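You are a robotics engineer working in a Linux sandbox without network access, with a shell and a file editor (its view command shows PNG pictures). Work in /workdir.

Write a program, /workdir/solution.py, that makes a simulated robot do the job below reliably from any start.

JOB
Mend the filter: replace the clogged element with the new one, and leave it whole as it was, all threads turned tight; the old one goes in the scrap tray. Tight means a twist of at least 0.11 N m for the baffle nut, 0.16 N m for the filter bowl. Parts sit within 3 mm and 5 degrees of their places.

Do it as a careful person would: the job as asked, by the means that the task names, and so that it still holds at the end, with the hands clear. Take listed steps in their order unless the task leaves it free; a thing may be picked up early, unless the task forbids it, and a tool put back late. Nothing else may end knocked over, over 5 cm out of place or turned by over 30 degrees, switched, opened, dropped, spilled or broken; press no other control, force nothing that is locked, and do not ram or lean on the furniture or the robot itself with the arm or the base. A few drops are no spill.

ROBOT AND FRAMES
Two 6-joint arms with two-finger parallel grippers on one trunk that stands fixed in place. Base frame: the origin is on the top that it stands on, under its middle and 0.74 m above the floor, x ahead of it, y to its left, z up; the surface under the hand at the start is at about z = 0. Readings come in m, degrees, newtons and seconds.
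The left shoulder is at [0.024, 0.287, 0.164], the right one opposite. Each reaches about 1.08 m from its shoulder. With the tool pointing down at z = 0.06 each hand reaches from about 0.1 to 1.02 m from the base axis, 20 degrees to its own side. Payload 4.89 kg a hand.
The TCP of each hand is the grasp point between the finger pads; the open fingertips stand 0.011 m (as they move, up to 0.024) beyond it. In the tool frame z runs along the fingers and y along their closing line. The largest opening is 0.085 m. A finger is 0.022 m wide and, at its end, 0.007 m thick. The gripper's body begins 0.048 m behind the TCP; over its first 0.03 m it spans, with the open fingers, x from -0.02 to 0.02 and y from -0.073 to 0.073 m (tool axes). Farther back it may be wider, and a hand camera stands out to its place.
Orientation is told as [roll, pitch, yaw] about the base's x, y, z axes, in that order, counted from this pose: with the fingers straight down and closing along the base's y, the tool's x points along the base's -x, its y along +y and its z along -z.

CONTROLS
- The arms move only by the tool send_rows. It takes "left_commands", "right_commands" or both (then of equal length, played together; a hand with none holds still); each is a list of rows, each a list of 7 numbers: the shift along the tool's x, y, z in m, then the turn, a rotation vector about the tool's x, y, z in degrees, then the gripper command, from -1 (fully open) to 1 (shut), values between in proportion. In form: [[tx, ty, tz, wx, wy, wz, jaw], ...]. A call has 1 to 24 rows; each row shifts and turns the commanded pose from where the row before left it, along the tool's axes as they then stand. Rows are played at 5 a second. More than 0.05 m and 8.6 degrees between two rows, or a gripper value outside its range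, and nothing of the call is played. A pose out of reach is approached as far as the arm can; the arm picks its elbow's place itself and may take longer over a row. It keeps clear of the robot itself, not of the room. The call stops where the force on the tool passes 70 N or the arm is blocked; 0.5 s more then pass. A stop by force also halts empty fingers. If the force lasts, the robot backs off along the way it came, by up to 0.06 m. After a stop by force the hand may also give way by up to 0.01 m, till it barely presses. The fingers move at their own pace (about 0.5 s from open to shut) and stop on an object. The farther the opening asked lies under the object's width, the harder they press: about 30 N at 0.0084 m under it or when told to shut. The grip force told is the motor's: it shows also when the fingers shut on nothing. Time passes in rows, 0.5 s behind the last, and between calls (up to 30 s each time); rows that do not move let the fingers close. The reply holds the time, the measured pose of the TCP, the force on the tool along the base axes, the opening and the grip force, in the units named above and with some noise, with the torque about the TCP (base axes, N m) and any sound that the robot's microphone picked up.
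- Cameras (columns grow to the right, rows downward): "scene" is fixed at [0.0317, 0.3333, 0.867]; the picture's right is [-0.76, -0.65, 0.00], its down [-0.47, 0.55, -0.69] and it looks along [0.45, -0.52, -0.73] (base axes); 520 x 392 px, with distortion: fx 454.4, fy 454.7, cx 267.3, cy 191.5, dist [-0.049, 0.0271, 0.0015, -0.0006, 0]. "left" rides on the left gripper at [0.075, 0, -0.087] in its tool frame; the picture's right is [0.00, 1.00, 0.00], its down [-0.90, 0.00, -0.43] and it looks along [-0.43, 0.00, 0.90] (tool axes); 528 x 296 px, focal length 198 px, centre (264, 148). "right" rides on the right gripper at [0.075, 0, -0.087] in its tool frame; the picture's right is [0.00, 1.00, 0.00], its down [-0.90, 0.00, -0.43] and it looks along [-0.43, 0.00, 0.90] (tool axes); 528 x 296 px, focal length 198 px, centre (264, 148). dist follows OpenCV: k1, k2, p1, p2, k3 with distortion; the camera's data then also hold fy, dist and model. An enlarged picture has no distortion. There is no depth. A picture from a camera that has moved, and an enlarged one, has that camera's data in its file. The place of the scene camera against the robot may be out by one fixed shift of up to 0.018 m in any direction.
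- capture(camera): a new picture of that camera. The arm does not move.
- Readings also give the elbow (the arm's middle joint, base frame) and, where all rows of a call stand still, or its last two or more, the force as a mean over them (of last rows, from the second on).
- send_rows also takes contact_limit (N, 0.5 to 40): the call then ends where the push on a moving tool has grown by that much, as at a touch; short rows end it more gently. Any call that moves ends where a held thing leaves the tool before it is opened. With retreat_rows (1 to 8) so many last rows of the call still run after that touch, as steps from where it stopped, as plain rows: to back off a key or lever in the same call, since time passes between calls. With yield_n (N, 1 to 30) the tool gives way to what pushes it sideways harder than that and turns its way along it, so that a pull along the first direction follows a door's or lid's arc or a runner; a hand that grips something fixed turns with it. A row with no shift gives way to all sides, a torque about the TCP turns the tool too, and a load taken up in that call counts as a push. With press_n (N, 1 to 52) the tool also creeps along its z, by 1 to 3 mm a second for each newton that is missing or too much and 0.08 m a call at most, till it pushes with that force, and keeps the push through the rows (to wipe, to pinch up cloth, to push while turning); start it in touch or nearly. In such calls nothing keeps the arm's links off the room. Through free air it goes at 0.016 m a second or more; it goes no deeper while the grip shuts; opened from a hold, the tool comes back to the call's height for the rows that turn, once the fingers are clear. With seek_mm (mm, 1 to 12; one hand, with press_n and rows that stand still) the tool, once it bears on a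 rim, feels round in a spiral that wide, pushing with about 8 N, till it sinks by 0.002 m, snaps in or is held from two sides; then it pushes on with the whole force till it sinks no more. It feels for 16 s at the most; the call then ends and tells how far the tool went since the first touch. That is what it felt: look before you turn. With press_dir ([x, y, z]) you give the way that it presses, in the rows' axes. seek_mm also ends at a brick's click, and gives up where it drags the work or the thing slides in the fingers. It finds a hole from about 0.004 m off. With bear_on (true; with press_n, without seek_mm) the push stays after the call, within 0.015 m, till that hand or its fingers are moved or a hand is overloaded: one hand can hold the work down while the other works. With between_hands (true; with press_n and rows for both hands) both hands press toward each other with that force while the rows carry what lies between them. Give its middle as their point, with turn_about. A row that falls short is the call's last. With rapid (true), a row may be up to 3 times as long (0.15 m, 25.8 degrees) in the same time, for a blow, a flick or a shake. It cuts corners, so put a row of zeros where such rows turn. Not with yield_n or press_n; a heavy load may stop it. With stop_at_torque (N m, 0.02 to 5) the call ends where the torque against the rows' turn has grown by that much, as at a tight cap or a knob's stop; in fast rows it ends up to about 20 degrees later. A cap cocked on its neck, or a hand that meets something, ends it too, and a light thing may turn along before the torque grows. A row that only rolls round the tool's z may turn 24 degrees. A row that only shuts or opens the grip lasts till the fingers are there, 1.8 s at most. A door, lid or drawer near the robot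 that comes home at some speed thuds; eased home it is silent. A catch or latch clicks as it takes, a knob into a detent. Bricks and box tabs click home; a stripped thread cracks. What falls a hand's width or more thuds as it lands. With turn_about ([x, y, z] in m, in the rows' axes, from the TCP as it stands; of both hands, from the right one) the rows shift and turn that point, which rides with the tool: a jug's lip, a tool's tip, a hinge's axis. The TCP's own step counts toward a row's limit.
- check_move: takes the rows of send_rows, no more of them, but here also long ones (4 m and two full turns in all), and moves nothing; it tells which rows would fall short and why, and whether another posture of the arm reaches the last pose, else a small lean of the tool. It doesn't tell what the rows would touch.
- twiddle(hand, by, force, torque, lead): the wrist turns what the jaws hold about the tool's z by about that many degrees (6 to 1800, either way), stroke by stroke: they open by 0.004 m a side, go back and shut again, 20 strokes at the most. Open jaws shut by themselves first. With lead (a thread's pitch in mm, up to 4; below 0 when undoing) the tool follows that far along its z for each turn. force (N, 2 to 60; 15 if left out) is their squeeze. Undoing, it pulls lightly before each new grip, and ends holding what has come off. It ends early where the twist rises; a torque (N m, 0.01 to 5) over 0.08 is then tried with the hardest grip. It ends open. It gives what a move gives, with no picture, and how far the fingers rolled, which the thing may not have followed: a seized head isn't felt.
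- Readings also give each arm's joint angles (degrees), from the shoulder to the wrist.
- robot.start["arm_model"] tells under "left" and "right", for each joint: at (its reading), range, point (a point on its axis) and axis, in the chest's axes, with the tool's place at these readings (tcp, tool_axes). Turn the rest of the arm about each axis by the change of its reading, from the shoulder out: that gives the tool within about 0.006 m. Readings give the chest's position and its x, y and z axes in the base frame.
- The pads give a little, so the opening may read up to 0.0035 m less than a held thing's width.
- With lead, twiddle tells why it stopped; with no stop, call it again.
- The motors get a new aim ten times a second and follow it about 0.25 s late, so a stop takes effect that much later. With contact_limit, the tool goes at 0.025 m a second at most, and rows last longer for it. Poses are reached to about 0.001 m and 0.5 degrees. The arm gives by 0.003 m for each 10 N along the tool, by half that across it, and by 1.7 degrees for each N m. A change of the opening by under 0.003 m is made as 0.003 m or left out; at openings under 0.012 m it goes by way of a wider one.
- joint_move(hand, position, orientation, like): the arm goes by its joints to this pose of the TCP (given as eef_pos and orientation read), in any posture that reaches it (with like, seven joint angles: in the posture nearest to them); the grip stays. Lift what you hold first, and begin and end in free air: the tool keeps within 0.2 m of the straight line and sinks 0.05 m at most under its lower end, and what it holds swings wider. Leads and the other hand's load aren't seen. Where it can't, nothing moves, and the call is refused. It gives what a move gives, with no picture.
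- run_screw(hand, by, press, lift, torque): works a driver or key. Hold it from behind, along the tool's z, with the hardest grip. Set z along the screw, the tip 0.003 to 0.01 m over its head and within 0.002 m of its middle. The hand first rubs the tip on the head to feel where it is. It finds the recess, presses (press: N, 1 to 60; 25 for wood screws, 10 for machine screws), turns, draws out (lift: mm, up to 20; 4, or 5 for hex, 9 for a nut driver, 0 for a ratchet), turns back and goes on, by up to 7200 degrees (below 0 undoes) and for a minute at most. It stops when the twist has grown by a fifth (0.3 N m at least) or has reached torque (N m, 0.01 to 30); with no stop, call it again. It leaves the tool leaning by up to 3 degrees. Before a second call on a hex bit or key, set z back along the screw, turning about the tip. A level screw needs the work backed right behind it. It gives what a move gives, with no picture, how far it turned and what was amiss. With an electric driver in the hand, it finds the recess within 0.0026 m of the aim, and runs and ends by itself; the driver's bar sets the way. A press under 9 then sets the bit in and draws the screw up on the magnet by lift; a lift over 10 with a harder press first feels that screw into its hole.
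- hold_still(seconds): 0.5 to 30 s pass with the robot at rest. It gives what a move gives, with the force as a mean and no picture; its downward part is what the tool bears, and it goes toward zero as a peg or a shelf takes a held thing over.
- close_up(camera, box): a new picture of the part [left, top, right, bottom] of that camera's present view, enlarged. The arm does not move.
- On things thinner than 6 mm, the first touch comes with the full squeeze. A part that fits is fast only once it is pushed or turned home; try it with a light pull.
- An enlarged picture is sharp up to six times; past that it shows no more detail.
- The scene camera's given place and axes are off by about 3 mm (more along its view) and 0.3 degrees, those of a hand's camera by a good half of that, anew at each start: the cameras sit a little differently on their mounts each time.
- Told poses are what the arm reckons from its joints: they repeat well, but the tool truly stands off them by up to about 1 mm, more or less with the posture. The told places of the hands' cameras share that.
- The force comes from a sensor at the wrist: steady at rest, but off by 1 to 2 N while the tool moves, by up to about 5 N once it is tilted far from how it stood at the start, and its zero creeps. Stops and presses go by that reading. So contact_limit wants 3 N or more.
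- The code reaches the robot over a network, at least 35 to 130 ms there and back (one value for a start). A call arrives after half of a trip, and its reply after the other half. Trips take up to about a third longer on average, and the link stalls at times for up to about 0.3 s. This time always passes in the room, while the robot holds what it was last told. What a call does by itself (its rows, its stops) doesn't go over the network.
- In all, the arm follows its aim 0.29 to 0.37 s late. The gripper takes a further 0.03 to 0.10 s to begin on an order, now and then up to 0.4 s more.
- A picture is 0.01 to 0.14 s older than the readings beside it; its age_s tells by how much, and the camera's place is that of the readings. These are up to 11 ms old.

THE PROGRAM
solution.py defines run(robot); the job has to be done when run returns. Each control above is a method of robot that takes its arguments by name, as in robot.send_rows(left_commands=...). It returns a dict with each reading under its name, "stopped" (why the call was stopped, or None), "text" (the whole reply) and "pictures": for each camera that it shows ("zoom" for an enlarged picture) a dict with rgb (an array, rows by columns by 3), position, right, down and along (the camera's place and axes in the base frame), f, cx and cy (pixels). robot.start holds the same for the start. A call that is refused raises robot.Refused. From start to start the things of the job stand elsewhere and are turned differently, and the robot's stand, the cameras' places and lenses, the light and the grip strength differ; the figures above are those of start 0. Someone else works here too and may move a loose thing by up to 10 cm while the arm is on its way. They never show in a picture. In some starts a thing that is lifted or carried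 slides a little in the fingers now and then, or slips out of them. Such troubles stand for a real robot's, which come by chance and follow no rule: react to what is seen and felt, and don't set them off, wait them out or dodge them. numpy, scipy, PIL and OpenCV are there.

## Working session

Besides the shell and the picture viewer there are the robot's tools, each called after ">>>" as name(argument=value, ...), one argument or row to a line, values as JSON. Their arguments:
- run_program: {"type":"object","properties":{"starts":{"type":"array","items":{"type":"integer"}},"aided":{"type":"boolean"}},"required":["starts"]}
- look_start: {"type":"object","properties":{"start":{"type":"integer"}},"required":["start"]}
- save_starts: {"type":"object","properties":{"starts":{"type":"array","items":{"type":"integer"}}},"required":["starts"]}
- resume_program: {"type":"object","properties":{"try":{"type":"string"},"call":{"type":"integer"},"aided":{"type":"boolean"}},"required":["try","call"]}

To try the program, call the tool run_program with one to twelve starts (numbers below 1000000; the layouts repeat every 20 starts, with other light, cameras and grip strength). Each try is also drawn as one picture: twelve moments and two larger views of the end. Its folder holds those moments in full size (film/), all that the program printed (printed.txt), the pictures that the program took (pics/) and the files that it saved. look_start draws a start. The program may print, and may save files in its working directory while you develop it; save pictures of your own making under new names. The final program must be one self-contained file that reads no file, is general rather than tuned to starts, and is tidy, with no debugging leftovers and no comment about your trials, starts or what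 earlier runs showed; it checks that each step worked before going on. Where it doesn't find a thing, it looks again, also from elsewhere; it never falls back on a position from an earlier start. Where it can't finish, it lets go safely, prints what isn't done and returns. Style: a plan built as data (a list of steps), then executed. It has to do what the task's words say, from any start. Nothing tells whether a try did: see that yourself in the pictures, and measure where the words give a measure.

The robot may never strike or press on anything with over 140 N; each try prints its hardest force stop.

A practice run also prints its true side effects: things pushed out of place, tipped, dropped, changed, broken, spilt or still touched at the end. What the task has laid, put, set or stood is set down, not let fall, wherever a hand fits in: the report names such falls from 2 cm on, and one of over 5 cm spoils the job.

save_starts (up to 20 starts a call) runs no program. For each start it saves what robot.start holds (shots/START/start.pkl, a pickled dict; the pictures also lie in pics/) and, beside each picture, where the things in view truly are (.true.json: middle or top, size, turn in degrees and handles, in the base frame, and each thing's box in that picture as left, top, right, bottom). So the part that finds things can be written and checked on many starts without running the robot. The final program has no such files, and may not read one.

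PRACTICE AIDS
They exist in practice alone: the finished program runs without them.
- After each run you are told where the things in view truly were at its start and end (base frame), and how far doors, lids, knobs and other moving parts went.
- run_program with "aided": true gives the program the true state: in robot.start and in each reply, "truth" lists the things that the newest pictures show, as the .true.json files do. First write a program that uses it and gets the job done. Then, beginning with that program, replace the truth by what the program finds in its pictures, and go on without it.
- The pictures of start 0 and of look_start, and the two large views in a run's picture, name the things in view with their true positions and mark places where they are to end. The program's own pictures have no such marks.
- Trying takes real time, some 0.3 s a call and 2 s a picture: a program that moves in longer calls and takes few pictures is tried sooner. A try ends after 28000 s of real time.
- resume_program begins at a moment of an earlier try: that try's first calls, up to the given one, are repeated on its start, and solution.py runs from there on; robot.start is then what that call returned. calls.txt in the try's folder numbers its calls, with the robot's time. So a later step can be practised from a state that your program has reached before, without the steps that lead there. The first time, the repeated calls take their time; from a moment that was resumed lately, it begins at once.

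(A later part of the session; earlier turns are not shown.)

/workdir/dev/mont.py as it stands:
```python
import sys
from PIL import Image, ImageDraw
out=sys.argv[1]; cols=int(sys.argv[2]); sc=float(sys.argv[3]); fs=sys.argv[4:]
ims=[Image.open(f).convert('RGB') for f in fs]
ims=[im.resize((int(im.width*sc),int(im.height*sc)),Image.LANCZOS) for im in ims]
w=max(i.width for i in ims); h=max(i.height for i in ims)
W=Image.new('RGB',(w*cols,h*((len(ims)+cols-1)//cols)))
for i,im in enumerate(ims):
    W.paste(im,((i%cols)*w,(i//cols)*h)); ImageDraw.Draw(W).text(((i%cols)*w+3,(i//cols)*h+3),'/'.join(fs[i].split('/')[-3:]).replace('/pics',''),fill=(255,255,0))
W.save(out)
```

>>> resume_program(
  try="003_start12",
  call=47,
  aided=true,
)

```text
start 12: the program ran to its end; ended at 199 s after 41 calls; force stops 0; side effects: none; picture: runs/004_start12/film.png
truly, at the start (base frame, m): new element middle [0.235, -0.092, 0.018], turned 55.0 degrees; filter bowl middle [0.348, 0.0, 0.081], turned -90.0 degrees; bowl guard middle [0.348, 0.0, 0.065], turned -90.0 degrees; scrap tray top [0.259, 0.171, 0.004], turned -102.0 degrees; filter leaflet middle [0.577, 0.102, 0.133], turned -89.0 degrees; pallet leaflet middle [0.627, -0.45, 0.133], turned -90.0 degrees; pallet plate middle [0.318, -0.25, 0.022], turned -86.0 degrees
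truly, at the end (base frame, m): new element middle [0.235, -0.092, 0.018], turned 55.0 degrees; baffle nut middle [0.348, 0.0, 0.088], turned -90.0 degrees; filter bowl middle [0.203, 0.082, 0.045], turned -26.0 degrees; bowl guard middle [0.222, 0.028, 0.029], turned -91.0 degrees; clogged element middle [0.348, 0.0, 0.063], turned -90.0 degrees; scrap tray top [0.259, 0.171, 0.004], turned -102.0 degrees; scrap tray middle [0.259, 0.171, 0.015], turned -102.0 degrees; filter leaflet middle [0.577, 0.102, 0.133], turned -89.0 degrees; pallet plate middle [0.318, -0.25, 0.022], turned -86.0 degrees
]), ('filter bowl', [0.348, 0.001, 0.177], [0.049, 0.049, 0.089], -52.0, 0, [0.132, 0.221]), ('bowl guard', [0.221, 0.03, 0.029], [0.057, 0.057, 0.058], -90.0, 0, [0.0, 0.058]), ('clogged element', [0.348, 0.0, 0.063], [0.03, 0.03, 0.036], -90.0, 0, [0.045, 0.081])]
 right t 162.7 p [0.3444 0.0011 0.1869] rpy [   0.5    0.3 -143.9] open 0.0486 F [ 0.3 -0.6  0.2] T [0.08 0.03 0.01] gf 24.2 stop None j [40.9, 4.2, 0.0, 109.8, 114.3, 90.5, -175.2]
set right t 188.6 p [0.1957 0.1061 0.1025] rpy [  17.6   -9.3 -115.6] open 0.0486 F [-1.7 -1.   0.1] T [ 0.19 -0.19  0.13] gf 24.9 stop None j [68.8, 21.2, 0.0, 101.4, 112.1, 106.8, -175.5]
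 right t 189.7 p [0.1957 0.1061 0.1026] rpy [  17.6   -9.2 -115.7] open 0.0486 F [-1.6 -1.2 -0.1] T [ 0.2  -0.21  0.15] gf 24.0 stop None j [68.8, 21.2, 0.0, 101.4, 112.1, 106.8, -175.5]
 right t 191.0 p [0.1957 0.1061 0.1025] rpy [  17.6   -9.2 -115.7] open 0.0851 F [-1.7 -1.1  0.5] T [ 0.19 -0.21  0.14] gf 0.1 stop None j [68.8, 21.2, 0.0, 101.4, 112.1, 106.8, -175.5]
[('new element', [0.235, -0.092, 0.018], [0.03, 0.03, 0.036], 55.0, 0, [0.0, 0.036]), ('baffle nut', [0.348, 0.0, 0.088], [0.034, 0.034, 0.015], -90.0, 0, [0.081, 0.096]), ('filter bowl', [0.203, 0.082, 0.045], [0.049, 0.049, 0.089], -26.0, 0, [0.0, 0.089]), ('bowl guard', [0.222, 0.028, 0.029], [0.057, 0.057, 0.058], -91.0, 0, [0.0, 0.058]), ('clogged element', [0.348, 0.0, 0.063], [0.03, 0.03, 0.036], -90.0, 0, [0.045, 0.081])]
[('new element', [0.235, -0.092, 0.018], [0.03, 0.03, 0.036], 55.0, 0, [0.0, 0.036]), ('baffle nut', [0.348, 0.0, 0.088], [0.034, 0.034, 0.015], -90.0, 0, [0.081, 0.096]), ('filter bowl', [0.203, 0.082, 0.045], [0.049, 0.049, 0.089], -26.0, 0, [0.0, 0.089]), ('bowl guard', [0.222, 0.028, 0.029], [0.057, 0.057, 0.058], -91.0, 0, [0.0, 0.058]), ('clogged element', [0.348, 0.0, 0.063], [0.03, 0.03, 0.036], -90.0, 0, [0.045, 0.081])]
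 right t 198.0 p [0.1936 0.1053 0.1026] rpy [  18.2   -9.6 -115.2] open 0.0848 F [-1.6 -1.   0.3] T [ 0.18 -0.2   0.14] gf 0.1 stop None j [69.2, 21.3, 0.0, 101.4, 111.7, 107.4, -175.4]
[('new element', [0.235, -0.092, 0.018], [0.03, 0.03, 0.036], 55.0, 0, [0.0, 0.036]), ('baffle nut', [0.348, 0.0, 0.088], [0.034, 0.034, 0.015], -90.0, 0, [0.081, 0.096]), ('filter bowl', [0.203, 0.082, 0.045], [0.049, 0.049, 0.089], -26.0, 0, [0.0, 0.089]), ('bowl guard', [0.222, 0.028, 0.029], [0.057, 0.057, 0.058], -91.0, 0, [0.0, 0.058]), ('clogged element', [0.348, 0.0, 0.063], [0.03, 0.03, 0.036], -90.0, 0, [0.045, 0.081])]
```

```bash
cd /workdir; cut -c1-700 runs/004_start12/printed.txt | head -16; cat runs/004_start12/calls.txt | tail -42 | head -22
```

```text
['t: 146.3', 'right_eef_pos: [0.3469, -0.0001, 0.0966]', 'right_orientation: [-0.1, 0.3, -171.2]', 'right_force: [0.5, -0.3, 0.7]', 'right_mean force: [0.36, -0.37, 0.59]', 'right_wrist_torque: [0.06, 0.06, 0.02]', 'right_opening: 0.0733', 'right_grasp_force: 0.1', 'right_joint angles: [40.4, 11.1, 0.0, 117.2, 128.6, 90.0, -148.4]', 'fingers rolled: -730.0', 'strokes: 5']
[('new element', [0.235, -0.092, 0.018], [0.03, 0.03, 0.036], 55.0, 0, [0.0, 0.036]), ('filter bowl', [0.348, 0.0, 0.087], [0.049, 0.049, 0.089], -79.0, 0, [0.042, 0.131]), ('bowl guard', [0.221, 0.03, 0.029], [0.057, 0.057, 0.058], -90.0, 0, [0.0, 0.058])]
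zero right t 148.1 p [ 3.468e-01 -1.000e-04  9.670e-02] rpy [-1.000e-01  3.000e-01 -1.712e+02] open 0.0486 F [ 0.3 -0.8  1. ] T [0.11 0.04 0.02] gf 24.4 stop None j [40.4, 11.1, 0.0, 117.2, 128.6, 90.1, -148.4]
zero right t 149.0 p [ 3.468e-01 -1.000e-04  9.670e-02] rpy [-1.000e-01  3.000e-01 -1.712e+02] open 0.0486 F [ 0.3 -0.7  0.7] T [0.1  0.04 0.02] gf 24.2 stop None j [40.4, 11.1, 0.0, 117.2, 128.6, 90.1, -148.4]
zero right t 149.9 p [ 3.469e-01 -1.000e-04  9.670e-02] rpy [-1.000e-01  3.000e-01 -1.712e+02] open 0.0486 F [ 0.3 -0.6  0.9] T [0.09 0.04 0.02] gf 24.9 stop None j [40.4, 11.1, 0.0, 117.2, 128.6, 90.1, -148.4]
zero right t 150.8 p [ 3.469e-01 -1.000e-04  9.670e-02] rpy [-1.000e-01  3.000e-01 -1.712e+02] open 0.0486 F [ 0.3 -0.5  1.1] T [0.08 0.05 0.02] gf 23.7 stop None j [40.4, 11.1, 0.0, 117.2, 128.6, 90.1, -148.4]
lift right t 152.5 p [ 3.465e-01 -2.000e-04  1.064e-01] rpy [-1.000e-01  3.000e-01 -1.712e+02] open 0.0486 F [ 0.2 -0.1 -0.3] T [-0.01  0.03 -0.01] gf 24.0 stop None j [40.4, 10.2, 0.0, 116.6, 127.1, 90.1, -148.4]
 right t 153.6 p [ 3.465e-01 -2.000e-04  1.063e-01] rpy [-1.000e-01  3.000e-01 -1.712e+02] open 0.0486 F [0.1 0.  0. ] T [-0.02  0.    0.  ] gf 24.5 stop None j [40.4, 10.2, 0.0, 116.6, 127.1, 90.1, -148.4]
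[('new element', [0.235, -0.092, 0.018], [0.03, 0.03, 0.036], 55.0, 0, [0.0, 0.036]), ('filter bowl', [0.348, 0.0, 0.096], [0.049, 0.049, 0.089], -79.0, 0, [0.052, 0.141]), ('bowl guard', [0.221, 0.03, 0.029], [0.057, 0.057, 0.058], -90.0, 0, [0.0, 0.058])]
lift right t 156.1 p [ 3.463e-01 -3.000e-04  1.866e-01] rpy [-1.000e-01  3.000e-01 -1.712e+02] open 0.0486 F [ 0.5 -0.4  0.4] T [ 0.06  0.08 -0.01] gf 24.1 stop None j [40.4, 4.1, 0.0, 109.9, 114.4, 90.1, -148.4]
 right t 157.2 p [ 0.3462 -0.0004  0.1864] rpy [-1.000e-01  3.000e-01 -1.712e+02] open 0.0486 F [ 0.4 -0.7  0.4] T [0.11 0.08 0.  ] gf 24.7 stop None j [40.4, 4.1, 0.0, 109.9, 114.4, 90.1, -148.4]
[('new element', [0.235, -0.092, 0.018], [0.03, 0.03, 0.036], 55.0, 0, [0.0, 0.036]), ('baffle nut', [0.348, 0.0, 0.088], [0.034, 0.034, 0.015], -90.0, 0, [0.081, 0.096]), ('filter bowl', [0.348, 0.001, 0.177], [0.049, 0.049, 0.089], -52.0, 0, [0.132, 0.221]), ('bowl guard', [0.221, 0.03, 0.029], [0.057, 0.057, 0.058], -90.0, 0, [0.0, 0.058]), ('clogged element', [0.348, 0.0, 0.063], [0.03, 0.03, 0.036], -90.0, 0, [0.045, 0.081])]
 right t 162.7 p [0.3444 0.0011 0.1869] rpy [   0.5    0.3 -143.9] open 0.0486 F [ 0.3 -0.6  0.2] T [0.08 0.03 0.01] gf 24.2 stop None j [40.9, 4.2, 0.0, 109.8, 114.3, 90.5, -175.2]
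set right t 188.6 p [0.1957 0.1061 0.1025] rpy [  17.6   -9.3 -115.6] open 0.0486 F [-1.7 -1.   0.1] T [ 0.19 -0.19  0.13] gf 24.9 stop None j [68.8, 21.2, 0.0, 101.4, 112.1, 106.8, -175.5]
 right t 189.7 p [0.1957 0.1061 0.1026] rpy [  17.6   -9.2 -115.7] open 0.0486 F [-1.6 -1.2 -0.1] T [ 0.2  -0.21  0.15] gf 24.0 stop None j [68.8, 21.2, 0.0, 101.4, 112.1, 106.8, -175.5]
 right t 191.0 p [0.1957 0.1061 0.1025] rpy [  17.6   -9.2 -115.7] open 0.0851 F [-1.7 -1.1  0.5] T [ 0.19 -0.21  0.14] gf 0.1 stop None j [68.8, 21.2, 0.0, 101.4, 112.1, 106.8, -175.5]
47 80.1 s close_up
48 80.1 s capture
49 146.3 s twiddle
50 146.3 s capture
51 146.4 s close_up
52 148.1 s send_rows
53 149.0 s send_rows
54 149.9 s send_rows
55 150.8 s send_rows
56 152.5 s send_rows
57 153.6 s hold_still
58 153.6 s capture
59 156.1 s send_rows
60 157.2 s hold_still
61 158.7 s send_rows
62 158.7 s capture
63 158.8 s close_up
64 159.7 s send_rows
65 160.8 s hold_still
66 161.7 s send_rows
67 162.7 s hold_still
68 168.2 s send_rows
```

```bash
cd /workdir; python3 -c "
import pickle
for s in range(20):
    d=pickle.load(open(f'shots/{s}/start.pkl','rb'))
    print(s,d['left_eef_pos'],d['left_orientation'],d['right_eef_pos'],d['right_orientation'],d['left_joint angles'],d['right_joint angles'],d['pictures']['right']['f'])
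"
cat > dev/lib1.py <<'EOF'
import numpy as np, cv2, pickle
from scipy.spatial.transform import Rotation as Rot
np.set_printoptions(suppress=True, linewidth=200, precision=4)
R0 = np.diag([-1.0, 1.0, -1.0])
def rot_of(rpy):
    return Rot.from_euler('xyz', rpy, degrees=True).as_matrix() @ R0
def rpy_of(R):
    return Rot.from_matrix(R @ R0.T).as_euler('xyz', degrees=True)
class Hand:
    def __init__(s, robot, name):
        s.robot=robot; s.name=name; s.take(robot.start); s.sync(); s.jaw=max(-1,min(1,1-2*s.opening/0.085))
        if robot.start[name+'_grasp_force']>5: s.jaw=min(1,1-2*(s.opening-0.007)/0.085)
    def sync(s): s.cp=s.p.copy(); s.ca=s.a.copy()
    def take(s, r):
        s.r=r
        s.p=np.array(r[s.name+'_eef_pos']); s.a=np.array(r[s.name+'_orientation'],float); s.R=rot_of(s.a)
        j=r[s.name+'_joint angles']; y=(j[0]-j[6])*(1 if s.name=='right' else -1)
        s.a[2]+=360*round((y-s.a[2])/360)
        s.opening=r[s.name+'_opening']; s.force=np.array(r[s.name+'_force']); s.torque=np.array(r[s.name+'_wrist_torque'])
        return r
    def send(s, rows, **kw):
        r=s.robot.send_rows(**{s.name+'_commands':[[float(v) for v in row] for row in rows]}, **kw)
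        s.jaw=rows[-1][6]
        return s.take(r)
    def go(s, p=None, a=None, step=0.04, turn=8.0, jaw=None, tail=0, **kw):
        p=s.cp if p is None else np.array(p,float); a=s.ca if a is None else (np.array([0,0,a],float) if np.isscalar(a) else np.array(a,float))
        jaw=s.jaw if jaw is None else jaw
        n=int(max(1,np.ceil(np.linalg.norm(p-s.cp)/step),np.ceil(np.linalg.norm(a-s.ca)/turn)))
        rows=[]
        for i in range(n):
            Ra=rot_of(s.ca+(a-s.ca)*i/n); Rb=rot_of(s.ca+(a-s.ca)*(i+1)/n)
            rows.append([*(Ra.T@(p-s.cp)/n),*Rot.from_matrix(Ra.T@Rb).as_rotvec(degrees=True),jaw])
        rows+=[[0]*6+[jaw]]*tail
        for i in range(0,len(rows),24):
            r=s.send(rows[i:i+24], **kw)
            if r['stopped']: s.sync(); return r
        s.cp=p.copy(); s.ca=a.copy()
        if 'press_n' in kw or 'yield_n' in kw: s.sync()
        return r
    def grip(s, width, n=1):
        j=max(-1,min(1,1-2*width/0.085))
        return s.send([[0,0,0,0,0,0,j]]*n)
    def still(s,t=0.5): return s.take(s.robot.hold_still(seconds=t))
    def twiddle(s,**kw):
        r=s.take(s.robot.twiddle(hand=s.name,**kw)); s.sync()
        s.jaw=max(-1,min(1,1-2*s.opening/0.085)) if r[s.name+'_grasp_force']<5 else min(1,1-2*(s.opening-0.007)/0.085)
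        print('twiddle',kw,r['stopped'],brief(r)); return r
    def show(s, tag=''):
        print(f"{tag:8s} t {s.r['t']:.1f} p",s.p,'a',s.a,'err',np.round((s.p-s.cp)*1000,1),np.round(s.a-s.ca,1),'op',s.opening,'F',s.force,'T',s.torque,'gf',s.r[s.name+'_grasp_force'],(s.r['stopped'] or '')[:60], [l for l in s.r['text'].split('\n') if 'sound' in l or 'heard' in l] or '')
def project(pic, P):
    d=np.asarray(P,float)-pic['position']
    z=d@pic['along']; x=d@pic['right']/z; y=d@pic['down']/z
    if 'dist' in pic:
        k1,k2,p1,p2,k3=pic['dist']; r2=x*x+y*y; g=1+k1*r2+k2*r2**2+k3*r2**3
        x,y=x*g+2*p1*x*y+p2*(r2+2*x*x), y*g+p1*(r2+2*y*y)+2*p2*x*y
    return np.stack([pic['cx']+pic['f']*x, pic['cy']+pic.get('fy',pic['f'])*y],-1)
def zoom_at(robot, cam, pic, P, half):
    u,v=project(pic,P); H,W=pic['rgb'].shape[:2]
    box=[int(max(0,u-half*W/H)),int(max(0,v-half)),int(min(W,u+half*W/H)),int(min(H,v+half))]
    return robot.close_up(camera=cam, box=box)
def thing(r,name):
    for t in r.get('truth',[]):
        if t['name']==name and 'centre' in t: return t
def brief(r):
    return [l for l in r['text'].split('\n') if not l.startswith(('left_','chest','right_elbow'))]
def tr(r):
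    print('   TRUTH',[(t['name'],t['centre'],t['yaw'],t['tilt'],t['foot_top_z']) for t in r.get('truth',[]) if 'leaflet' not in t['name'] and 'pallet' not in t['name'] and 'tray' not in t['name']])
EOF
cat > dev/e4.py <<'EOF'
def run(robot):
    h=Hand(robot,'right')
    def snap(P=None,half=50):
        r=robot.capture(camera='right'); pic=r['pictures']['right']
        if P is not None: r=zoom_at(robot,'right',pic,P,half)
        tr(r)
    F=np.array([0.348,0,0])
    h.go(F+[0,0,0.19],0); h.show(); snap()
    G=np.array([0.16,-0.04,0])
    h.go(G+[0,0,0.19],0); h.show(); h.go(G+[0,0,0.065],0); h.show()
    h.go(G+[0,0,0.04],0,step=0.002,contact_limit=4); h.show('set')
    h.grip(0.085); h.show()
    h.go(G+[0,0,0.16],0)
    snap(G+[0,0,0.05],50)
    h.go(F+[0,0,0.16],0); h.show()
    snap(F+[0,0,0.08],40)
    h.go([0.30,0.0,0.13],[0,-45,0]); h.show()
    snap(F+[0,0,0.07],40)
    h.go(F+[0,0,0.16],0); h.show()
    for d in (0.0002,0.0002,0.0002,0.0005,0.0005,0.001,0.001,0.002,0.002,0.005,0.005,0.01,-0.01,0.01,-0.01,-0.002,-0.002,-0.001,-0.001):
        h.go(h.cp+[0,0,d]); h.show(f'z{d}')
    for d in (0.0002,0.0002,0.0002,0.0005,0.0005,0.001,0.001,-0.001,-0.001,-0.0005,-0.0005):
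        h.go(h.cp+[d,0,0]); h.show(f'x{d}')
    for i in range(4):
        h.go(h.cp+[0,0,0.01*(-1)**i],step=0.001); h.show(f'slow')
    for i in range(4):
        h.go(h.cp+[0,0,0.01*(-1)**i],step=0.001,contact_limit=4); h.show(f'slowcl')
    for y in (45,90,135,180,90,0,-45,-90,-120,0):
        h.go(F+[0,0,0.16],y); h.show(f'yaw')
EOF
cat dev/lib1.py dev/e4.py > solution.py
```

```text
0 [0.5404, 0.1489, 0.3185] [0.0, 0.0, 0.0] [0.5078, -0.3747, 0.4082] [-0.1, 0.0, -0.1] [15.3, 5.9, 0.0, 87.9, 93.8, 90.0, 15.3] [-11.5, -7.6, 0.0, 88.1, 80.5, 90.1, -11.3] 197.6
1 [0.5572, 0.064, 0.3381] [0.0, 0.1, -0.1] [0.515, -0.3136, 0.3353] [-0.1, 0.1, 0.0] [22.9, 14.3, 0.0, 75.1, 89.3, 90.0, 22.9] [-3.4, -5.9, 0.0, 97.2, 91.2, 90.1, -3.5] 197.6
2 [0.6294, 0.2857, 0.301] [0.0, 0.1, 0.0] [0.5214, -0.2055, 0.353] [0.0, 0.0, 0.1] [0.0, 10.7, 0.0, 84.9, 95.5, 90.0, 0.0] [9.7, -0.2, 0.0, 89.3, 89.2, 90.0, 9.6] 197.6
3 [0.488, 0.2764, 0.4013] [-0.1, 0.0, 0.1] [0.5471, -0.122, 0.3224] [0.0, 0.1, 0.0] [1.2, -7.6, 0.0, 89.1, 81.4, 89.9, 1.3] [17.9, 8.6, 0.0, 84.2, 92.8, 90.0, 17.9] 197.6
4 [0.4574, 0.1274, 0.4043] [0.0, 0.0, 0.0] [0.5065, -0.2411, 0.3608] [0.0, 0.0, 0.0] [20.6, -1.8, 0.0, 83.3, 81.6, 90.0, 20.7] [5.7, -4.0, 0.0, 91.9, 87.9, 90.0, 5.7] 197.6
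5 [0.5318, 0.1791, 0.359] [0.0, 0.0, -0.1] [0.4904, -0.2725, 0.4081] [0.0, 0.0, -0.1] [12.4, 2.8, 0.0, 85.4, 88.2, 90.0, 12.4] [1.8, -7.0, 0.0, 87.5, 80.6, 90.0, 1.9] 197.6
6 [0.5434, 0.2688, 0.3416] [0.0, 0.0, -0.1] [0.54, -0.1527, 0.3631] [0.0, 0.0, -0.1] [2.0, -0.5, 0.0, 91.2, 90.7, 90.0, 2.0] [15.0, 5.6, 0.0, 81.7, 87.3, 90.0, 15.1] 197.6
7 [0.5257, 0.1963, 0.3399] [0.0, 0.0, 0.0] [0.4566, -0.3254, 0.3767] [0.0, 0.0, 0.1] [10.6, 1.0, 0.0, 90.1, 91.0, 90.0, 10.6] [-5.7, -14.2, 0.0, 97.9, 83.7, 90.0, -5.8] 197.6
8 [0.6242, 0.1894, 0.3046] [0.0, 0.0, 0.0] [0.4842, -0.2813, 0.3239] [0.0, 0.0, 0.0] [9.5, 14.1, 0.0, 80.2, 94.3, 90.0, 9.5] [0.6, -8.9, 0.0, 101.5, 92.7, 90.0, 0.6] 197.6
9 [0.5224, 0.2044, 0.379] [0.0, 0.0, 0.0] [0.488, -0.2771, 0.4032] [0.0, 0.0, -0.1] [9.7, 0.2, 0.0, 85.1, 85.3, 90.0, 9.7] [1.2, -7.6, 0.0, 88.8, 81.2, 90.0, 1.2] 197.6
10 [0.5355, 0.1677, 0.3294] [0.0, 0.0, 0.0] [0.4867, -0.2776, 0.3764] [0.0, 0.0, 0.1] [13.5, 4.0, 0.0, 88.5, 92.5, 90.0, 13.5] [1.1, -8.2, 0.0, 93.3, 85.0, 90.0, 1.0] 197.6
11 [0.5112, 0.2308, 0.3419] [0.0, 0.0, -0.3] [0.5283, -0.1862, 0.3076] [0.0, 0.1, 0.0] [6.9, -2.9, 0.0, 93.6, 90.7, 90.0, 6.6] [11.7, 2.2, 0.0, 93.5, 95.6, 90.0, 11.6] 197.6
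12 [0.5233, 0.2022, 0.402] [0.0, 0.0, 0.0] [0.5151, -0.2214, 0.3371] [0.1, 0.0, -0.1] [10.0, 0.8, 0.0, 81.1, 81.9, 90.0, 9.9] [7.9, -1.9, 0.0, 93.3, 91.5, 89.9, 7.9] 197.6
13 [0.5763, 0.1588, 0.3035] [0.0, -0.1, 0.0] [0.5099, -0.2338, 0.34] [0.0, 0.0, -0.1] [13.4, 9.8, 0.0, 85.7, 95.5, 90.0, 13.4] [6.5, -3.2, 0.0, 94.2, 91.0, 90.0, 6.6] 197.6
14 [0.5102, 0.2337, 0.4099] [0.0, 0.0, 0.0] [0.5648, -0.2976, 0.3637] [0.0, 0.0, 0.0] [6.5, -2.5, 0.0, 83.2, 80.7, 90.0, 6.5] [-1.3, 1.4, 0.0, 86.2, 87.6, 90.0, -1.3] 197.6
15 [0.3886, -0.0047, 0.3681] [0.0, 0.0, 0.0] [0.5, -0.5096, 0.333] [0.0, 0.0, 0.1] [37.8, 3.8, 0.0, 83.0, 86.9, 90.0, 37.8] [-28.9, -8.6, 0.0, 99.9, 91.4, 90.0, -28.9] 197.6
16 [0.4592, 0.1209, 0.3936] [0.0, 0.0, 0.0] [0.572, -0.4543, 0.32] [0.0, 0.0, 0.0] [21.3, -1.2, 0.0, 84.3, 83.2, 90.0, 21.3] [-19.0, 0.5, 0.0, 93.4, 93.9, 90.0, -19.0] 197.6
17 [0.4739, -0.0329, 0.4099] [0.0, 0.0, 0.0] [0.4866, -0.645, 0.3865] [-0.1, -0.1, -0.1] [34.9, 15.6, 0.0, 62.8, 78.4, 90.0, 35.0] [-43.9, -3.7, 0.0, 87.8, 84.3, 90.0, -43.8] 197.6
18 [0.5562, 0.2078, 0.3336] [0.0, 0.0, 0.0] [0.5959, -0.2888, 0.3113] [0.0, 0.0, 0.0] [8.8, 4.2, 0.0, 87.6, 91.8, 90.0, 8.8] [-0.3, 6.0, 0.0, 88.8, 94.9, 90.0, -0.3] 197.6
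19 [0.5391, 0.3413, 0.3524] [0.0, 0.0, -0.1] [0.5278, -0.1893, 0.3489] [0.0, 0.0, 0.0] [-6.7, -3.5, 0.0, 92.6, 89.2, 90.0, -6.8] [11.3, 1.6, 0.0, 88.0, 89.6, 90.0, 11.3] 197.6
```

>>> resume_program(
  try="004_start12",
  call=60,
  aided=true,
)

```text
start 12: the program ran to its end; ended at 249 s after 64 calls; force stops 0; side effects: none; picture: runs/005_start12/film.png
truly, at the start (base frame, m): new element middle [0.235, -0.092, 0.018], turned 55.0 degrees; filter bowl middle [0.348, 0.0, 0.081], turned -90.0 degrees; bowl guard middle [0.348, 0.0, 0.065], turned -90.0 degrees; scrap tray top [0.259, 0.171, 0.004], turned -102.0 degrees; filter leaflet middle [0.577, 0.102, 0.133], turned -89.0 degrees; pallet leaflet middle [0.627, -0.45, 0.133], turned -90.0 degrees; pallet plate middle [0.318, -0.25, 0.022], turned -86.0 degrees
truly, at the end (base frame, m): new element middle [0.235, -0.092, 0.018], turned 55.0 degrees; baffle nut middle [0.348, 0.0, 0.088], turned -90.0 degrees; filter bowl middle [0.158, -0.039, 0.045], turned 104.0 degrees; bowl guard middle [0.221, 0.03, 0.029], turned -90.0 degrees; clogged element middle [0.348, 0.0, 0.063], turned -90.0 degrees; scrap tray top [0.259, 0.171, 0.004], turned -102.0 degrees; scrap tray middle [0.259, 0.171, 0.015], turned -102.0 degrees; filter leaflet middle [0.577, 0.102, 0.133], turned -89.0 degrees; pallet plate middle [0.318, -0.25, 0.022], turned -86.0 degrees; pallet foot middle [0.248, -0.41, 0.021], turned -90.0 degrees
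9  0.8] [ 0.2 -0.3  0. ] op 0.0851 F [ 0.3 -0.6  0.5] T [ 0.09  0.04 -0.02] gf 0.0  
slow     t 215.1 p [ 0.3474 -0.0011  0.1724] a [ 0.2 -0.3  0. ] err [-1.2 -1.1  0.8] [ 0.2 -0.3  0. ] op 0.0851 F [0.2 0.8 1.2] T [-0.1   0.04  0.02] gf 0.0  
slowcl   t 218.0 p [ 0.3472 -0.001   0.1818] a [ 0.2 -0.3  0. ] err [-1.4 -1.   0.2] [ 0.2 -0.3  0. ] op 0.0851 F [0.2 0.2 0.4] T [-0.05  0.02  0.01] gf 0.0  
slowcl   t 220.9 p [ 0.3474 -0.0011  0.1719] a [ 0.2 -0.3  0. ] err [-1.2 -1.1  0.3] [ 0.2 -0.3  0. ] op 0.0851 F [0.4 0.3 1.5] T [-0.05  0.06  0.01] gf 0.0  
slowcl   t 223.8 p [ 0.3474 -0.0009  0.1818] a [ 0.2 -0.3  0. ] err [-1.2 -0.9  0.2] [ 0.2 -0.3  0. ] op 0.0851 F [ 0.2 -0.5  1.4] T [0.09 0.01 0.  ] gf 0.0  
slowcl   t 226.7 p [ 0.3474 -0.0011  0.1722] a [ 0.2 -0.3  0. ] err [-1.2 -1.1  0.6] [ 0.2 -0.3  0. ] op 0.0851 F [-0.1  0.2  1. ] T [-0.03 -0.04  0.02] gf 0.1  
yaw      t 228.6 p [ 0.3476 -0.0007  0.1603] a [-0.1 -0.3 45.1] err [-0.4 -0.7  0.3] [-0.1 -0.3  0.1] op 0.0851 F [0.2 0.5 1.2] T [-0.06  0.03  0.02] gf 0.1  
yaw      t 230.5 p [ 0.3472 -0.0006  0.1608] a [-0.1  0.1 90. ] err [-0.8 -0.6  0.8] [-0.1  0.1  0. ] op 0.0851 F [0.2 0.2 0.9] T [-0.04  0.02 -0.01] gf 0.1  
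yaw      t 232.4 p [ 0.3475 -0.0006  0.1606] a [ -0.1   0.  134.8] err [-0.5 -0.6  0.6] [-0.1  0.  -0.2] op 0.0851 F [0.3 0.2 0.9] T [-0.02  0.03  0.02] gf 0.1  
yaw      t 234.3 p [ 0.3475 -0.0005  0.1606] a [  0.    0.  179.7] err [-0.5 -0.5  0.6] [ 0.   0.  -0.3] op 0.0851 F [ 0.4 -0.3  0.9] T [ 0.04  0.04 -0.01] gf 0.1  
yaw      t 237.4 p [ 0.3476 -0.0005  0.1604] a [-0.2  0.  89.7] err [-0.4 -0.5  0.4] [-0.2  0.  -0.3] op 0.0851 F [0.2 0.8 0.6] T [-0.12  0.04  0.01] gf 0.0  
yaw      t 240.5 p [ 0.347  -0.0004  0.1603] a [-0.1 -0.2 -0.3] err [-1.  -0.4  0.3] [-0.1 -0.2 -0.3] op 0.0851 F [0.5 0.3 1.6] T [-0.05  0.07  0.01] gf 0.0  
yaw      t 242.4 p [ 0.3473 -0.0004  0.1603] a [ -0.1  -0.2 -45.2] err [-0.7 -0.4  0.3] [-0.1 -0.2 -0.2] op 0.0851 F [-0.2 -0.1  0.5] T [ 0.   -0.04  0.  ] gf 0.1  
yaw      t 244.3 p [ 0.3472 -0.0006  0.1605] a [  0.1   0.  -90.2] err [-0.8 -0.6  0.5] [ 0.1  0.  -0.2] op 0.0851 F [0.2 0.2 0.7] T [-0.04  0.06 -0.01] gf 0.1  
yaw      t 245.8 p [ 0.3473 -0.0006  0.1604] a [   0.1    0.  -120.1] err [-0.7 -0.6  0.4] [ 0.1  0.  -0.1] op 0.0851 F [-0.1  0.3  1.2] T [-0.03 -0.02  0.01] gf 0.0  
yaw      t 249.5 p [ 0.347  -0.0005  0.1608] a [ 0.3  0.  -0.1] err [-1.  -0.5  0.8] [ 0.3  0.  -0.1] op 0.0851 F [0.5 0.2 1.2] T [-0.03  0.07 -0.01] gf 0.1
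```

```bash
cd /workdir; cut -c1-400 runs/005_start12/printed.txt | head -52; python3 dev/mont.py /tmp/a.png 3 1.3 $(ls runs/005_start12/pics/*.png | tail -n 7)
```

```text
         t 162.7 p [0.3484 0.0002 0.189 ] a [0.  0.2 0. ] err [ 0.4  0.2 -1. ] [0.  0.2 0. ] op 0.048 F [-0.1  0.1  0.6] T [ 0.   -0.01  0.01] gf 22.5  
   TRUTH [('new element', [0.235, -0.092, 0.018], 55.0, 0, [0.0, 0.036]), ('baffle nut', [0.348, 0.0, 0.088], -90.0, 0, [0.081, 0.096]), ('filter bowl', [0.347, 0.0, 0.179], 102.0, 0, [0.134, 0.223]), ('bowl guard', [0.221, 0.03, 0.029], -90.0, 0, [0.0, 0.058]), ('clogged element', [0.348, 0.0, 0.063], -90.0, 0, [0.045, 0.081])]
         t 164.5 p [ 0.1603 -0.0395  0.1893] a [0.  0.2 0.1] err [ 0.3  0.5 -0.7] [0.  0.2 0.1] op 0.0477 F [0.3 0.6 0.3] T [-0.09  0.04 -0.01] gf 20.5  
         t 166.0 p [ 0.1607 -0.0398  0.0641] a [0.  0.2 0.1] err [ 0.7  0.2 -0.9] [0.  0.2 0.1] op 0.0477 F [-0.7 -0.7  0.5] T [ 0.08 -0.09  0.02] gf 21.4  
set      t 168.0 p [ 0.161  -0.0395  0.0551] a [0.  0.2 0.1] err [0. 0. 0.] [0. 0. 0.] op 0.0477 F [0.2 0.4 1.7] T [-0.01  0.01  0.02] gf 21.4 stopped in row 7 (right hand): the force on the tool changed 
         t 169.3 p [ 0.161  -0.0395  0.0551] a [0.  0.2 0.1] err [0. 0. 0.] [0. 0. 0.] op 0.0851 F [0.3 0.2 1.5] T [-0.01  0.05  0.  ] gf 0.1  
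   TRUTH [('new element', [0.235, -0.092, 0.018], 55.0, 0, [0.0, 0.036]), ('baffle nut', [0.348, 0.0, 0.088], -90.0, 0, [0.081, 0.096]), ('filter bowl', [0.158, -0.039, 0.045], 104.0, 0, [0.0, 0.089]), ('bowl guard', [0.221, 0.03, 0.029], -90.0, 0, [0.0, 0.058]), ('clogged element', [0.348, 0.0, 0.063], -90.0, 0, [0.045, 0.081])]
         t 172.4 p [ 0.3478 -0.0007  0.1608] a [-0.1  0.   0.1] err [-0.2 -0.7  0.8] [-0.1  0.   0.1] op 0.0851 F [-0.2  0.   1.2] T [ 0.01 -0.03  0.02] gf 0.0  
   TRUTH [('new element', [0.235, -0.092, 0.018], 55.0, 0, [0.0, 0.036]), ('baffle nut', [0.348, 0.0, 0.088], -90.0, 0, [0.081, 0.096]), ('filter bowl', [0.158, -0.039, 0.045], 104.0, 0, [0.0, 0.089]), ('bowl guard', [0.221, 0.03, 0.029], -90.0, 0, [0.0, 0.058]), ('clogged element', [0.348, 0.0, 0.063], -90.0, 0, [0.045, 0.081])]
         t 174.4 p [ 0.2989 -0.0007  0.1304] a [ -0.1 -45.1  -0.4] err [-1.1 -0.7  0.4] [-0.1 -0.1 -0.4] op 0.0851 F [-1.6 -1.6 -2.5] T [ 0.17 -0.42  0.18] gf 0.1  
   TRUTH [('new element', [0.235, -0.092, 0.018], 55.0, 0, [0.0, 0.036]), ('baffle nut', [0.348, 0.0, 0.088], -90.0, 0, [0.081, 0.096]), ('filter bowl', [0.158, -0.039, 0.045], 104.0, 0, [0.0, 0.089]), ('bowl guard', [0.221, 0.03, 0.029], -90.0, 0, [0.0, 0.058]), ('clogged element', [0.348, 0.0, 0.063], -90.0, 0, [0.045, 0.081])]
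         t 176.4 p [ 0.3468 -0.0007  0.1608] a [ 0.2 -0.3  0.1] err [-1.2 -0.7  0.8] [ 0.2 -0.3  0.1] op 0.0851 F [-0.9  0.2  1.4] T [-0.04 -0.11 -0.01] gf 0.0  
z0.0002  t 177.3 p [ 0.3469 -0.0007  0.1605] a [ 0.2 -0.3  0. ] err [-1.1 -0.7  0.3] [ 0.2 -0.3  0. ] op 0.0851 F [-1.1  0.   1.4] T [-0.01 -0.14  0.  ] gf 0.1  
z0.0002  t 178.2 p [ 0.3469 -0.0007  0.1606] a [ 0.2 -0.3  0. ] err [-1.1 -0.7  0.2] [ 0.2 -0.3  0. ] op 0.0851 F [-0.9  0.2  1.2] T [-0.04 -0.13 -0.01] gf 0.0  
z0.0002  t 179.1 p [ 0.347  -0.0009  0.1613] a [ 0.2 -0.3  0. ] err [-1.  -0.9  0.7] [ 0.2 -0.3  0. ] op 0.0851 F [-0.1  0.6  0.9] T [-0.09 -0.01  0.  ] gf 0.1  
z0.0005  t 180.1 p [ 0.347  -0.0009  0.1611] a [ 0.2 -0.3  0. ] err [-1.  -0.9 -0. ] [ 0.2 -0.3  0. ] op 0.0851 F [-0.2  0.6  1. ] T [-0.09 -0.02 -0.01] gf 0.1  
z0.0005  t 181.0 p [ 0.3473 -0.0007  0.1624] a [ 0.2 -0.3  0. ] err [-0.7 -0.7  0.8] [ 0.2 -0.3  0. ] op 0.0851 F [0.2 0.2 0.8] T [-0.02  0.05 -0.02] gf 0.2  
z0.001   t 181.9 p [ 0.347  -0.0005  0.1631] a [ 0.2 -0.3  0. ] err [-1.  -0.5  0.5] [ 0.2 -0.3  0. ] op 0.0851 F [-0.1  0.1  0.4] T [-0.01  0.   -0.02] gf 0.2  
z0.001   t 182.8 p [ 0.3472 -0.0008  0.1641] a [ 0.2 -0.3  0. ] err [-0.8 -0.8  0.5] [ 0.2 -0.3  0. ] op 0.0851 F [ 0.2 -0.5  0.5] T [ 0.07  0.02 -0.01] gf 0.0  
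z0.002   t 183.7 p [ 0.347  -0.0007  0.1662] a [ 0.2 -0.3  0. ] err [-1.  -0.7  0.6] [ 0.2 -0.3  0. ] op 0.0851 F [-0.1  0.4  0.9] T [-0.05 -0.01  0.  ] gf 0.0  
z0.002   t 184.6 p [ 0.3472 -0.0009  0.1681] a [ 0.2 -0.3  0. ] err [-0.8 -0.9  0.5] [ 0.2 -0.3  0. ] op 0.0851 F [-0.1  0.4  0.2] T [-0.04 -0.01 -0.01] gf 0.0  
z0.005   t 185.5 p [ 0.3469 -0.0008  0.1734] a [ 0.2 -0.3  0. ] err [-1.1 -0.8  0.8] [ 0.2 -0.3  0. ] op 0.0851 F [-0.2  0.5  0.5] T [-0.07 -0.03 -0.01] gf 0.0  
z0.005   t 186.4 p [ 0.3471 -0.0008  0.1785] a [ 0.2 -0.3  0. ] err [-0.9 -0.8  0.9] [ 0.2 -0.3  0. ] op 0.0851 F [0.7 0.1 0.6] T [-0.01  0.11 -0.02] gf 0.0  
z0.01    t 187.3 p [ 0.347  -0.0008  0.1879] a [ 0.2 -0.4  0. ] err [-1.  -0.8  0.3] [ 0.2 -0.4  0. ] op 0.0851 F [ 0.6 -0.4  0.8] T [ 0.06  0.11 -0.01] gf 0.1  
z-0.01   t 188.3 p [ 0.3468 -0.0009  0.1779] a [ 0.2 -0.3  0. ] err [-1.2 -0.9  0.3] [ 0.2 -0.3  0. ] op 0.0851 F [ 0.2 -0.3  1. ] T [0.05 0.03 0.02] gf 0.0  
z0.01    t 189.2 p [ 0.3469 -0.001   0.1882] a [ 0.2 -0.4  0. ] err [-1.1 -1.   0.6] [ 0.2 -0.4  0. ] op 0.0851 F [0.  0.2 0.4] T [-0.01 -0.01 -0.01] gf 0.0  
z-0.01   t 190.1 p [ 0.347  -0.001   0.1781] a [ 0.2 -0.3  0. ] err [-1.  -1.   0.5] [ 0.2 -0.3  0. ] op 0.0851 F [-0.1  0.2  1.6] T [-0.03 -0.01  0.01] gf 0.1  
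z-0.002  t 191.0 p [ 0.347  -0.0007  0.1761] a [ 0.2 -0.3  0. ] err [-1.  -0.7  0.5] [ 0.2 -0.3  0. ] op 0.0851 F [ 0.2 -0.6  1.5] T [0.09 0.02 0.03] gf 0.0  
z-0.002  t 191.9 p [ 0.3468 -0.0008  0.1736] a [ 0.2 -0.3  0. ] err [-1.2 -0.8 -0. ] [ 0.2 -0.3  0. ] op 0.0851 F [0.2 0.1 1.7] T [-0.01  0.04  0.02] gf 0.1  
z-0.001  t 192.8 p [ 0.3468 -0.0008  0.1737] a [ 0.2 -0.3  0. ] err [-1.2 -0.8  1.1] [ 0.2 -0.3  0. ] op 0.0851 F [ 0.  -0.1  1.6] T [0.02 0.   0.02] gf 0.0  
z-0.001  t 193.7 p [ 0.3469 -0.0008  0.1728] a [ 0.2 -0.3  0. ] err [-1.1 -0.8  1.2] [ 0.2 -0.3  0. ] op 0.0851 F [0.5 0.  1.3] T [0.   0.09 0.01] gf 0.1  
x0.0002  t 194.6 p [ 0.3469 -0.0008  0.1728] a [ 0.2 -0.3  0. ] err [-1.3 -0.8  1.2] [ 0.2 -0.3  0. ] op 0.0851 F [ 0.2 -0.2  1.4] T [0.03 0.06 0.01] gf 0.0  
x0.0002  t 195.4 p [ 0.3477 -0.0011  0.1718] a [ 0.2 -0.3  0. ] err [-0.7 -1.1  0.2] [ 0.2 -0.3  0. ] op 0.0851 F [0.4 0.  1.1] T [-0.04  0.07  0.01] gf 0.0  
x0.0002  t 196.3 p [ 0.3476 -0.0011  0.1719] a [ 0.2 -0.3  0. ] err [-1.  -1.1  0.3] [ 0.2 -0.3  0. ] op 0.0851 F [ 0.4 -0.1  1.2] T [-0.02  0.07  0.  ] gf 0.0  
x0.0005  t 197.2 p [ 0.3476 -0.0011  0.1718] a [ 0.2 -0.3  0. ] err [-1.5 -1.1  0.2] [ 0.2 -0.3  0. ] op 0.0851 F [ 0.4 -0.1  1.1] T [-0.02  0.07  0.01] gf 0.0  
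x0.0005  t 198.2 p [ 0.3485 -0.0013  0.1719] a [ 0.2 -0.3  0. ] err [-1.1 -1.3  0.3] [ 0.2 -0.3  0. ] op 0.0851 F [0.1 0.  1.1] T [-0.01  0.01  0.02] gf 0.1  
x0.001   t 199.0 p [ 0.3496 -0.0003  0.1716] a [ 0.2 -0.3  0. ] err [-1.  -0.3 -0. ] [ 0.2 -0.3  0. ] op 0.0851 F [ 0.  -0.1  1.2] T [0.01 0.01 0.01] gf 0.1  
x0.001   t 199.9 p [ 0.3506 -0.0005  0.1727] a [ 0.2 -0.3  0. ] err [-1.  -0.5  1.1] [ 0.2 -0.3  0. ] op 0.0851 F [0.2 0.3 1.1] T [-0.06  0.02  0.02] gf 0.1  
x-0.001  t 200.8 p [ 0.3499 -0.0004  0.1727] a [ 0.2 -0.3  0. ] err [-0.7 -0.4  1.1] [ 0.2 -0.3  0. ] op 0.0851 F [ 0.  -0.4  0.7] T [ 0.05 -0.01  0.01] gf 0.0  
x-0.001  t 201.7 p [ 0.3484 -0.0015  0.1726] a [ 0.2 -0.3  0. ] err [-1.2 -1.5  1. ] [ 0.2 -0.3  0. ] op 0.0851 F [0.  0.  0.8] T [ 0.    0.01 -0.01] gf 0.0  
x-0.0005 t 202.6 p [ 0.3484 -0.0015  0.1726] a [ 0.2 -0.3  0. ] err [-0.7 -1.5  1. ] [ 0.2 -0.3  0. ] op 0.0851 F [-0.1 -0.1  0.9] T [ 0.02  0.   -0.01] gf 0.0  
x-0.0005 t 203.5 p [ 0.3475 -0.0012  0.1726] a [ 0.2 -0.3  0. ] err [-1.1 -1.2  1. ] [ 0.2 -0.3  0. ] op 0.0851 F [ 0.4 -0.2  0.8] T [ 0.04  0.07 -0.01] gf 0.1  
slow     t 206.4 p [ 0.3476 -0.0012  0.1818] a [ 0.2 -0.3  0. ] err [-1.  -1.2  0.2] [ 0.2 -0.3  0. ] op 0.0851 F [ 0.1 -0.5  0.6] T [0.07 0.01 0.  ] gf 0.0  
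slow     t 209.3 p [ 0.3474 -0.0011  0.1722] a [ 0.2 -0.3  0. ] err [-1.2 -1.1  0.6] [ 0.2 -0.3  0. ] op 0.0851 F [ 0.7 -0.1  1.6] T [ 0.02  0.1  -0.01] gf 0.1  
slow     t 212.2 p [ 0.3474 -0.0009  0.1824] a [ 0.2 -0.3  0. ] err [-1.2 -0.9  0.8] [ 0.2 -0.3  0. ] op 0.0851 F [ 0.3 -0.6  0.5] T [ 0.09  0.04 -0.02] gf 0.0  
slow     t 215.1 p [ 0.3474 -0.0011  0.1724] a [ 0.2 -0.3  0. ] err [-1.2 -1.1  0.8] [ 0.2 -0.3  0. ] op 0.0851 F [0.2 0.8 1.2] T [-0.1   0.04  0.02] gf 0.0  
slowcl   t 218.0 p [ 0.3472 -0.001   0.1818] a [ 0.2 -0.3  0. ] err [-1.4 -1.   0.2] [ 0.2 -0.3  0. ] op 0.0851 F [0.2 0.2 0.4] T [-0.05  0.02  0.01] gf 0.0  
slowcl   t 220.9 p [ 0.3474 -0.0011  0.1719] a [ 0.2 -0.3  0. ] err [-1.2 -1.1  0.3] [ 0.2 -0.3  0. ] op 0.0851 F [0.4 0.3 1.5] T [-0.05  0.06  0.01] gf 0.0  
slowcl   t 223.8 p [ 0.3474 -0.0009  0.1818] a [ 0.2 -0.3  0. ] err [-1.2 -0.9  0.2] [ 0.2 -0.3  0. ] op 0.0851 F [ 0.2 -0.5  1.4] T [0.09 0.01 0.  ] gf 0.0  
slowcl   t 226.7 p [ 0.3474 -0.0011  0.1722] a [ 0.2 -0.3  0. ] err [-1.2 -1.1  0.6] [ 0.2 -0.3  0. ] op 0.0851 F [-0.1  0.2  1. ] T [-0.03 -0.04  0.02] gf 0.1  
yaw      t 228.6 p [ 0.3476 -0.0007  0.1603] a [-0.1 -0.3 45.1] err [-0.4 -0.7  0.3] [-0.1 -0.3  0.1] op 0.0851 F [0.2 0.5 1.2] T [-0.06  0.03  0.02] gf 0.1  
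yaw      t 230.5 p [ 0.3472 -0.0006  0.1608] a [-0.1  0.1 90. ] err [-0.8 -0.6  0.8] [-0.1  0.1  0. ] op 0.0851 F [0.2 0.2 0.9] T [-0.04  0.02 -0.01] gf 0.1  
```

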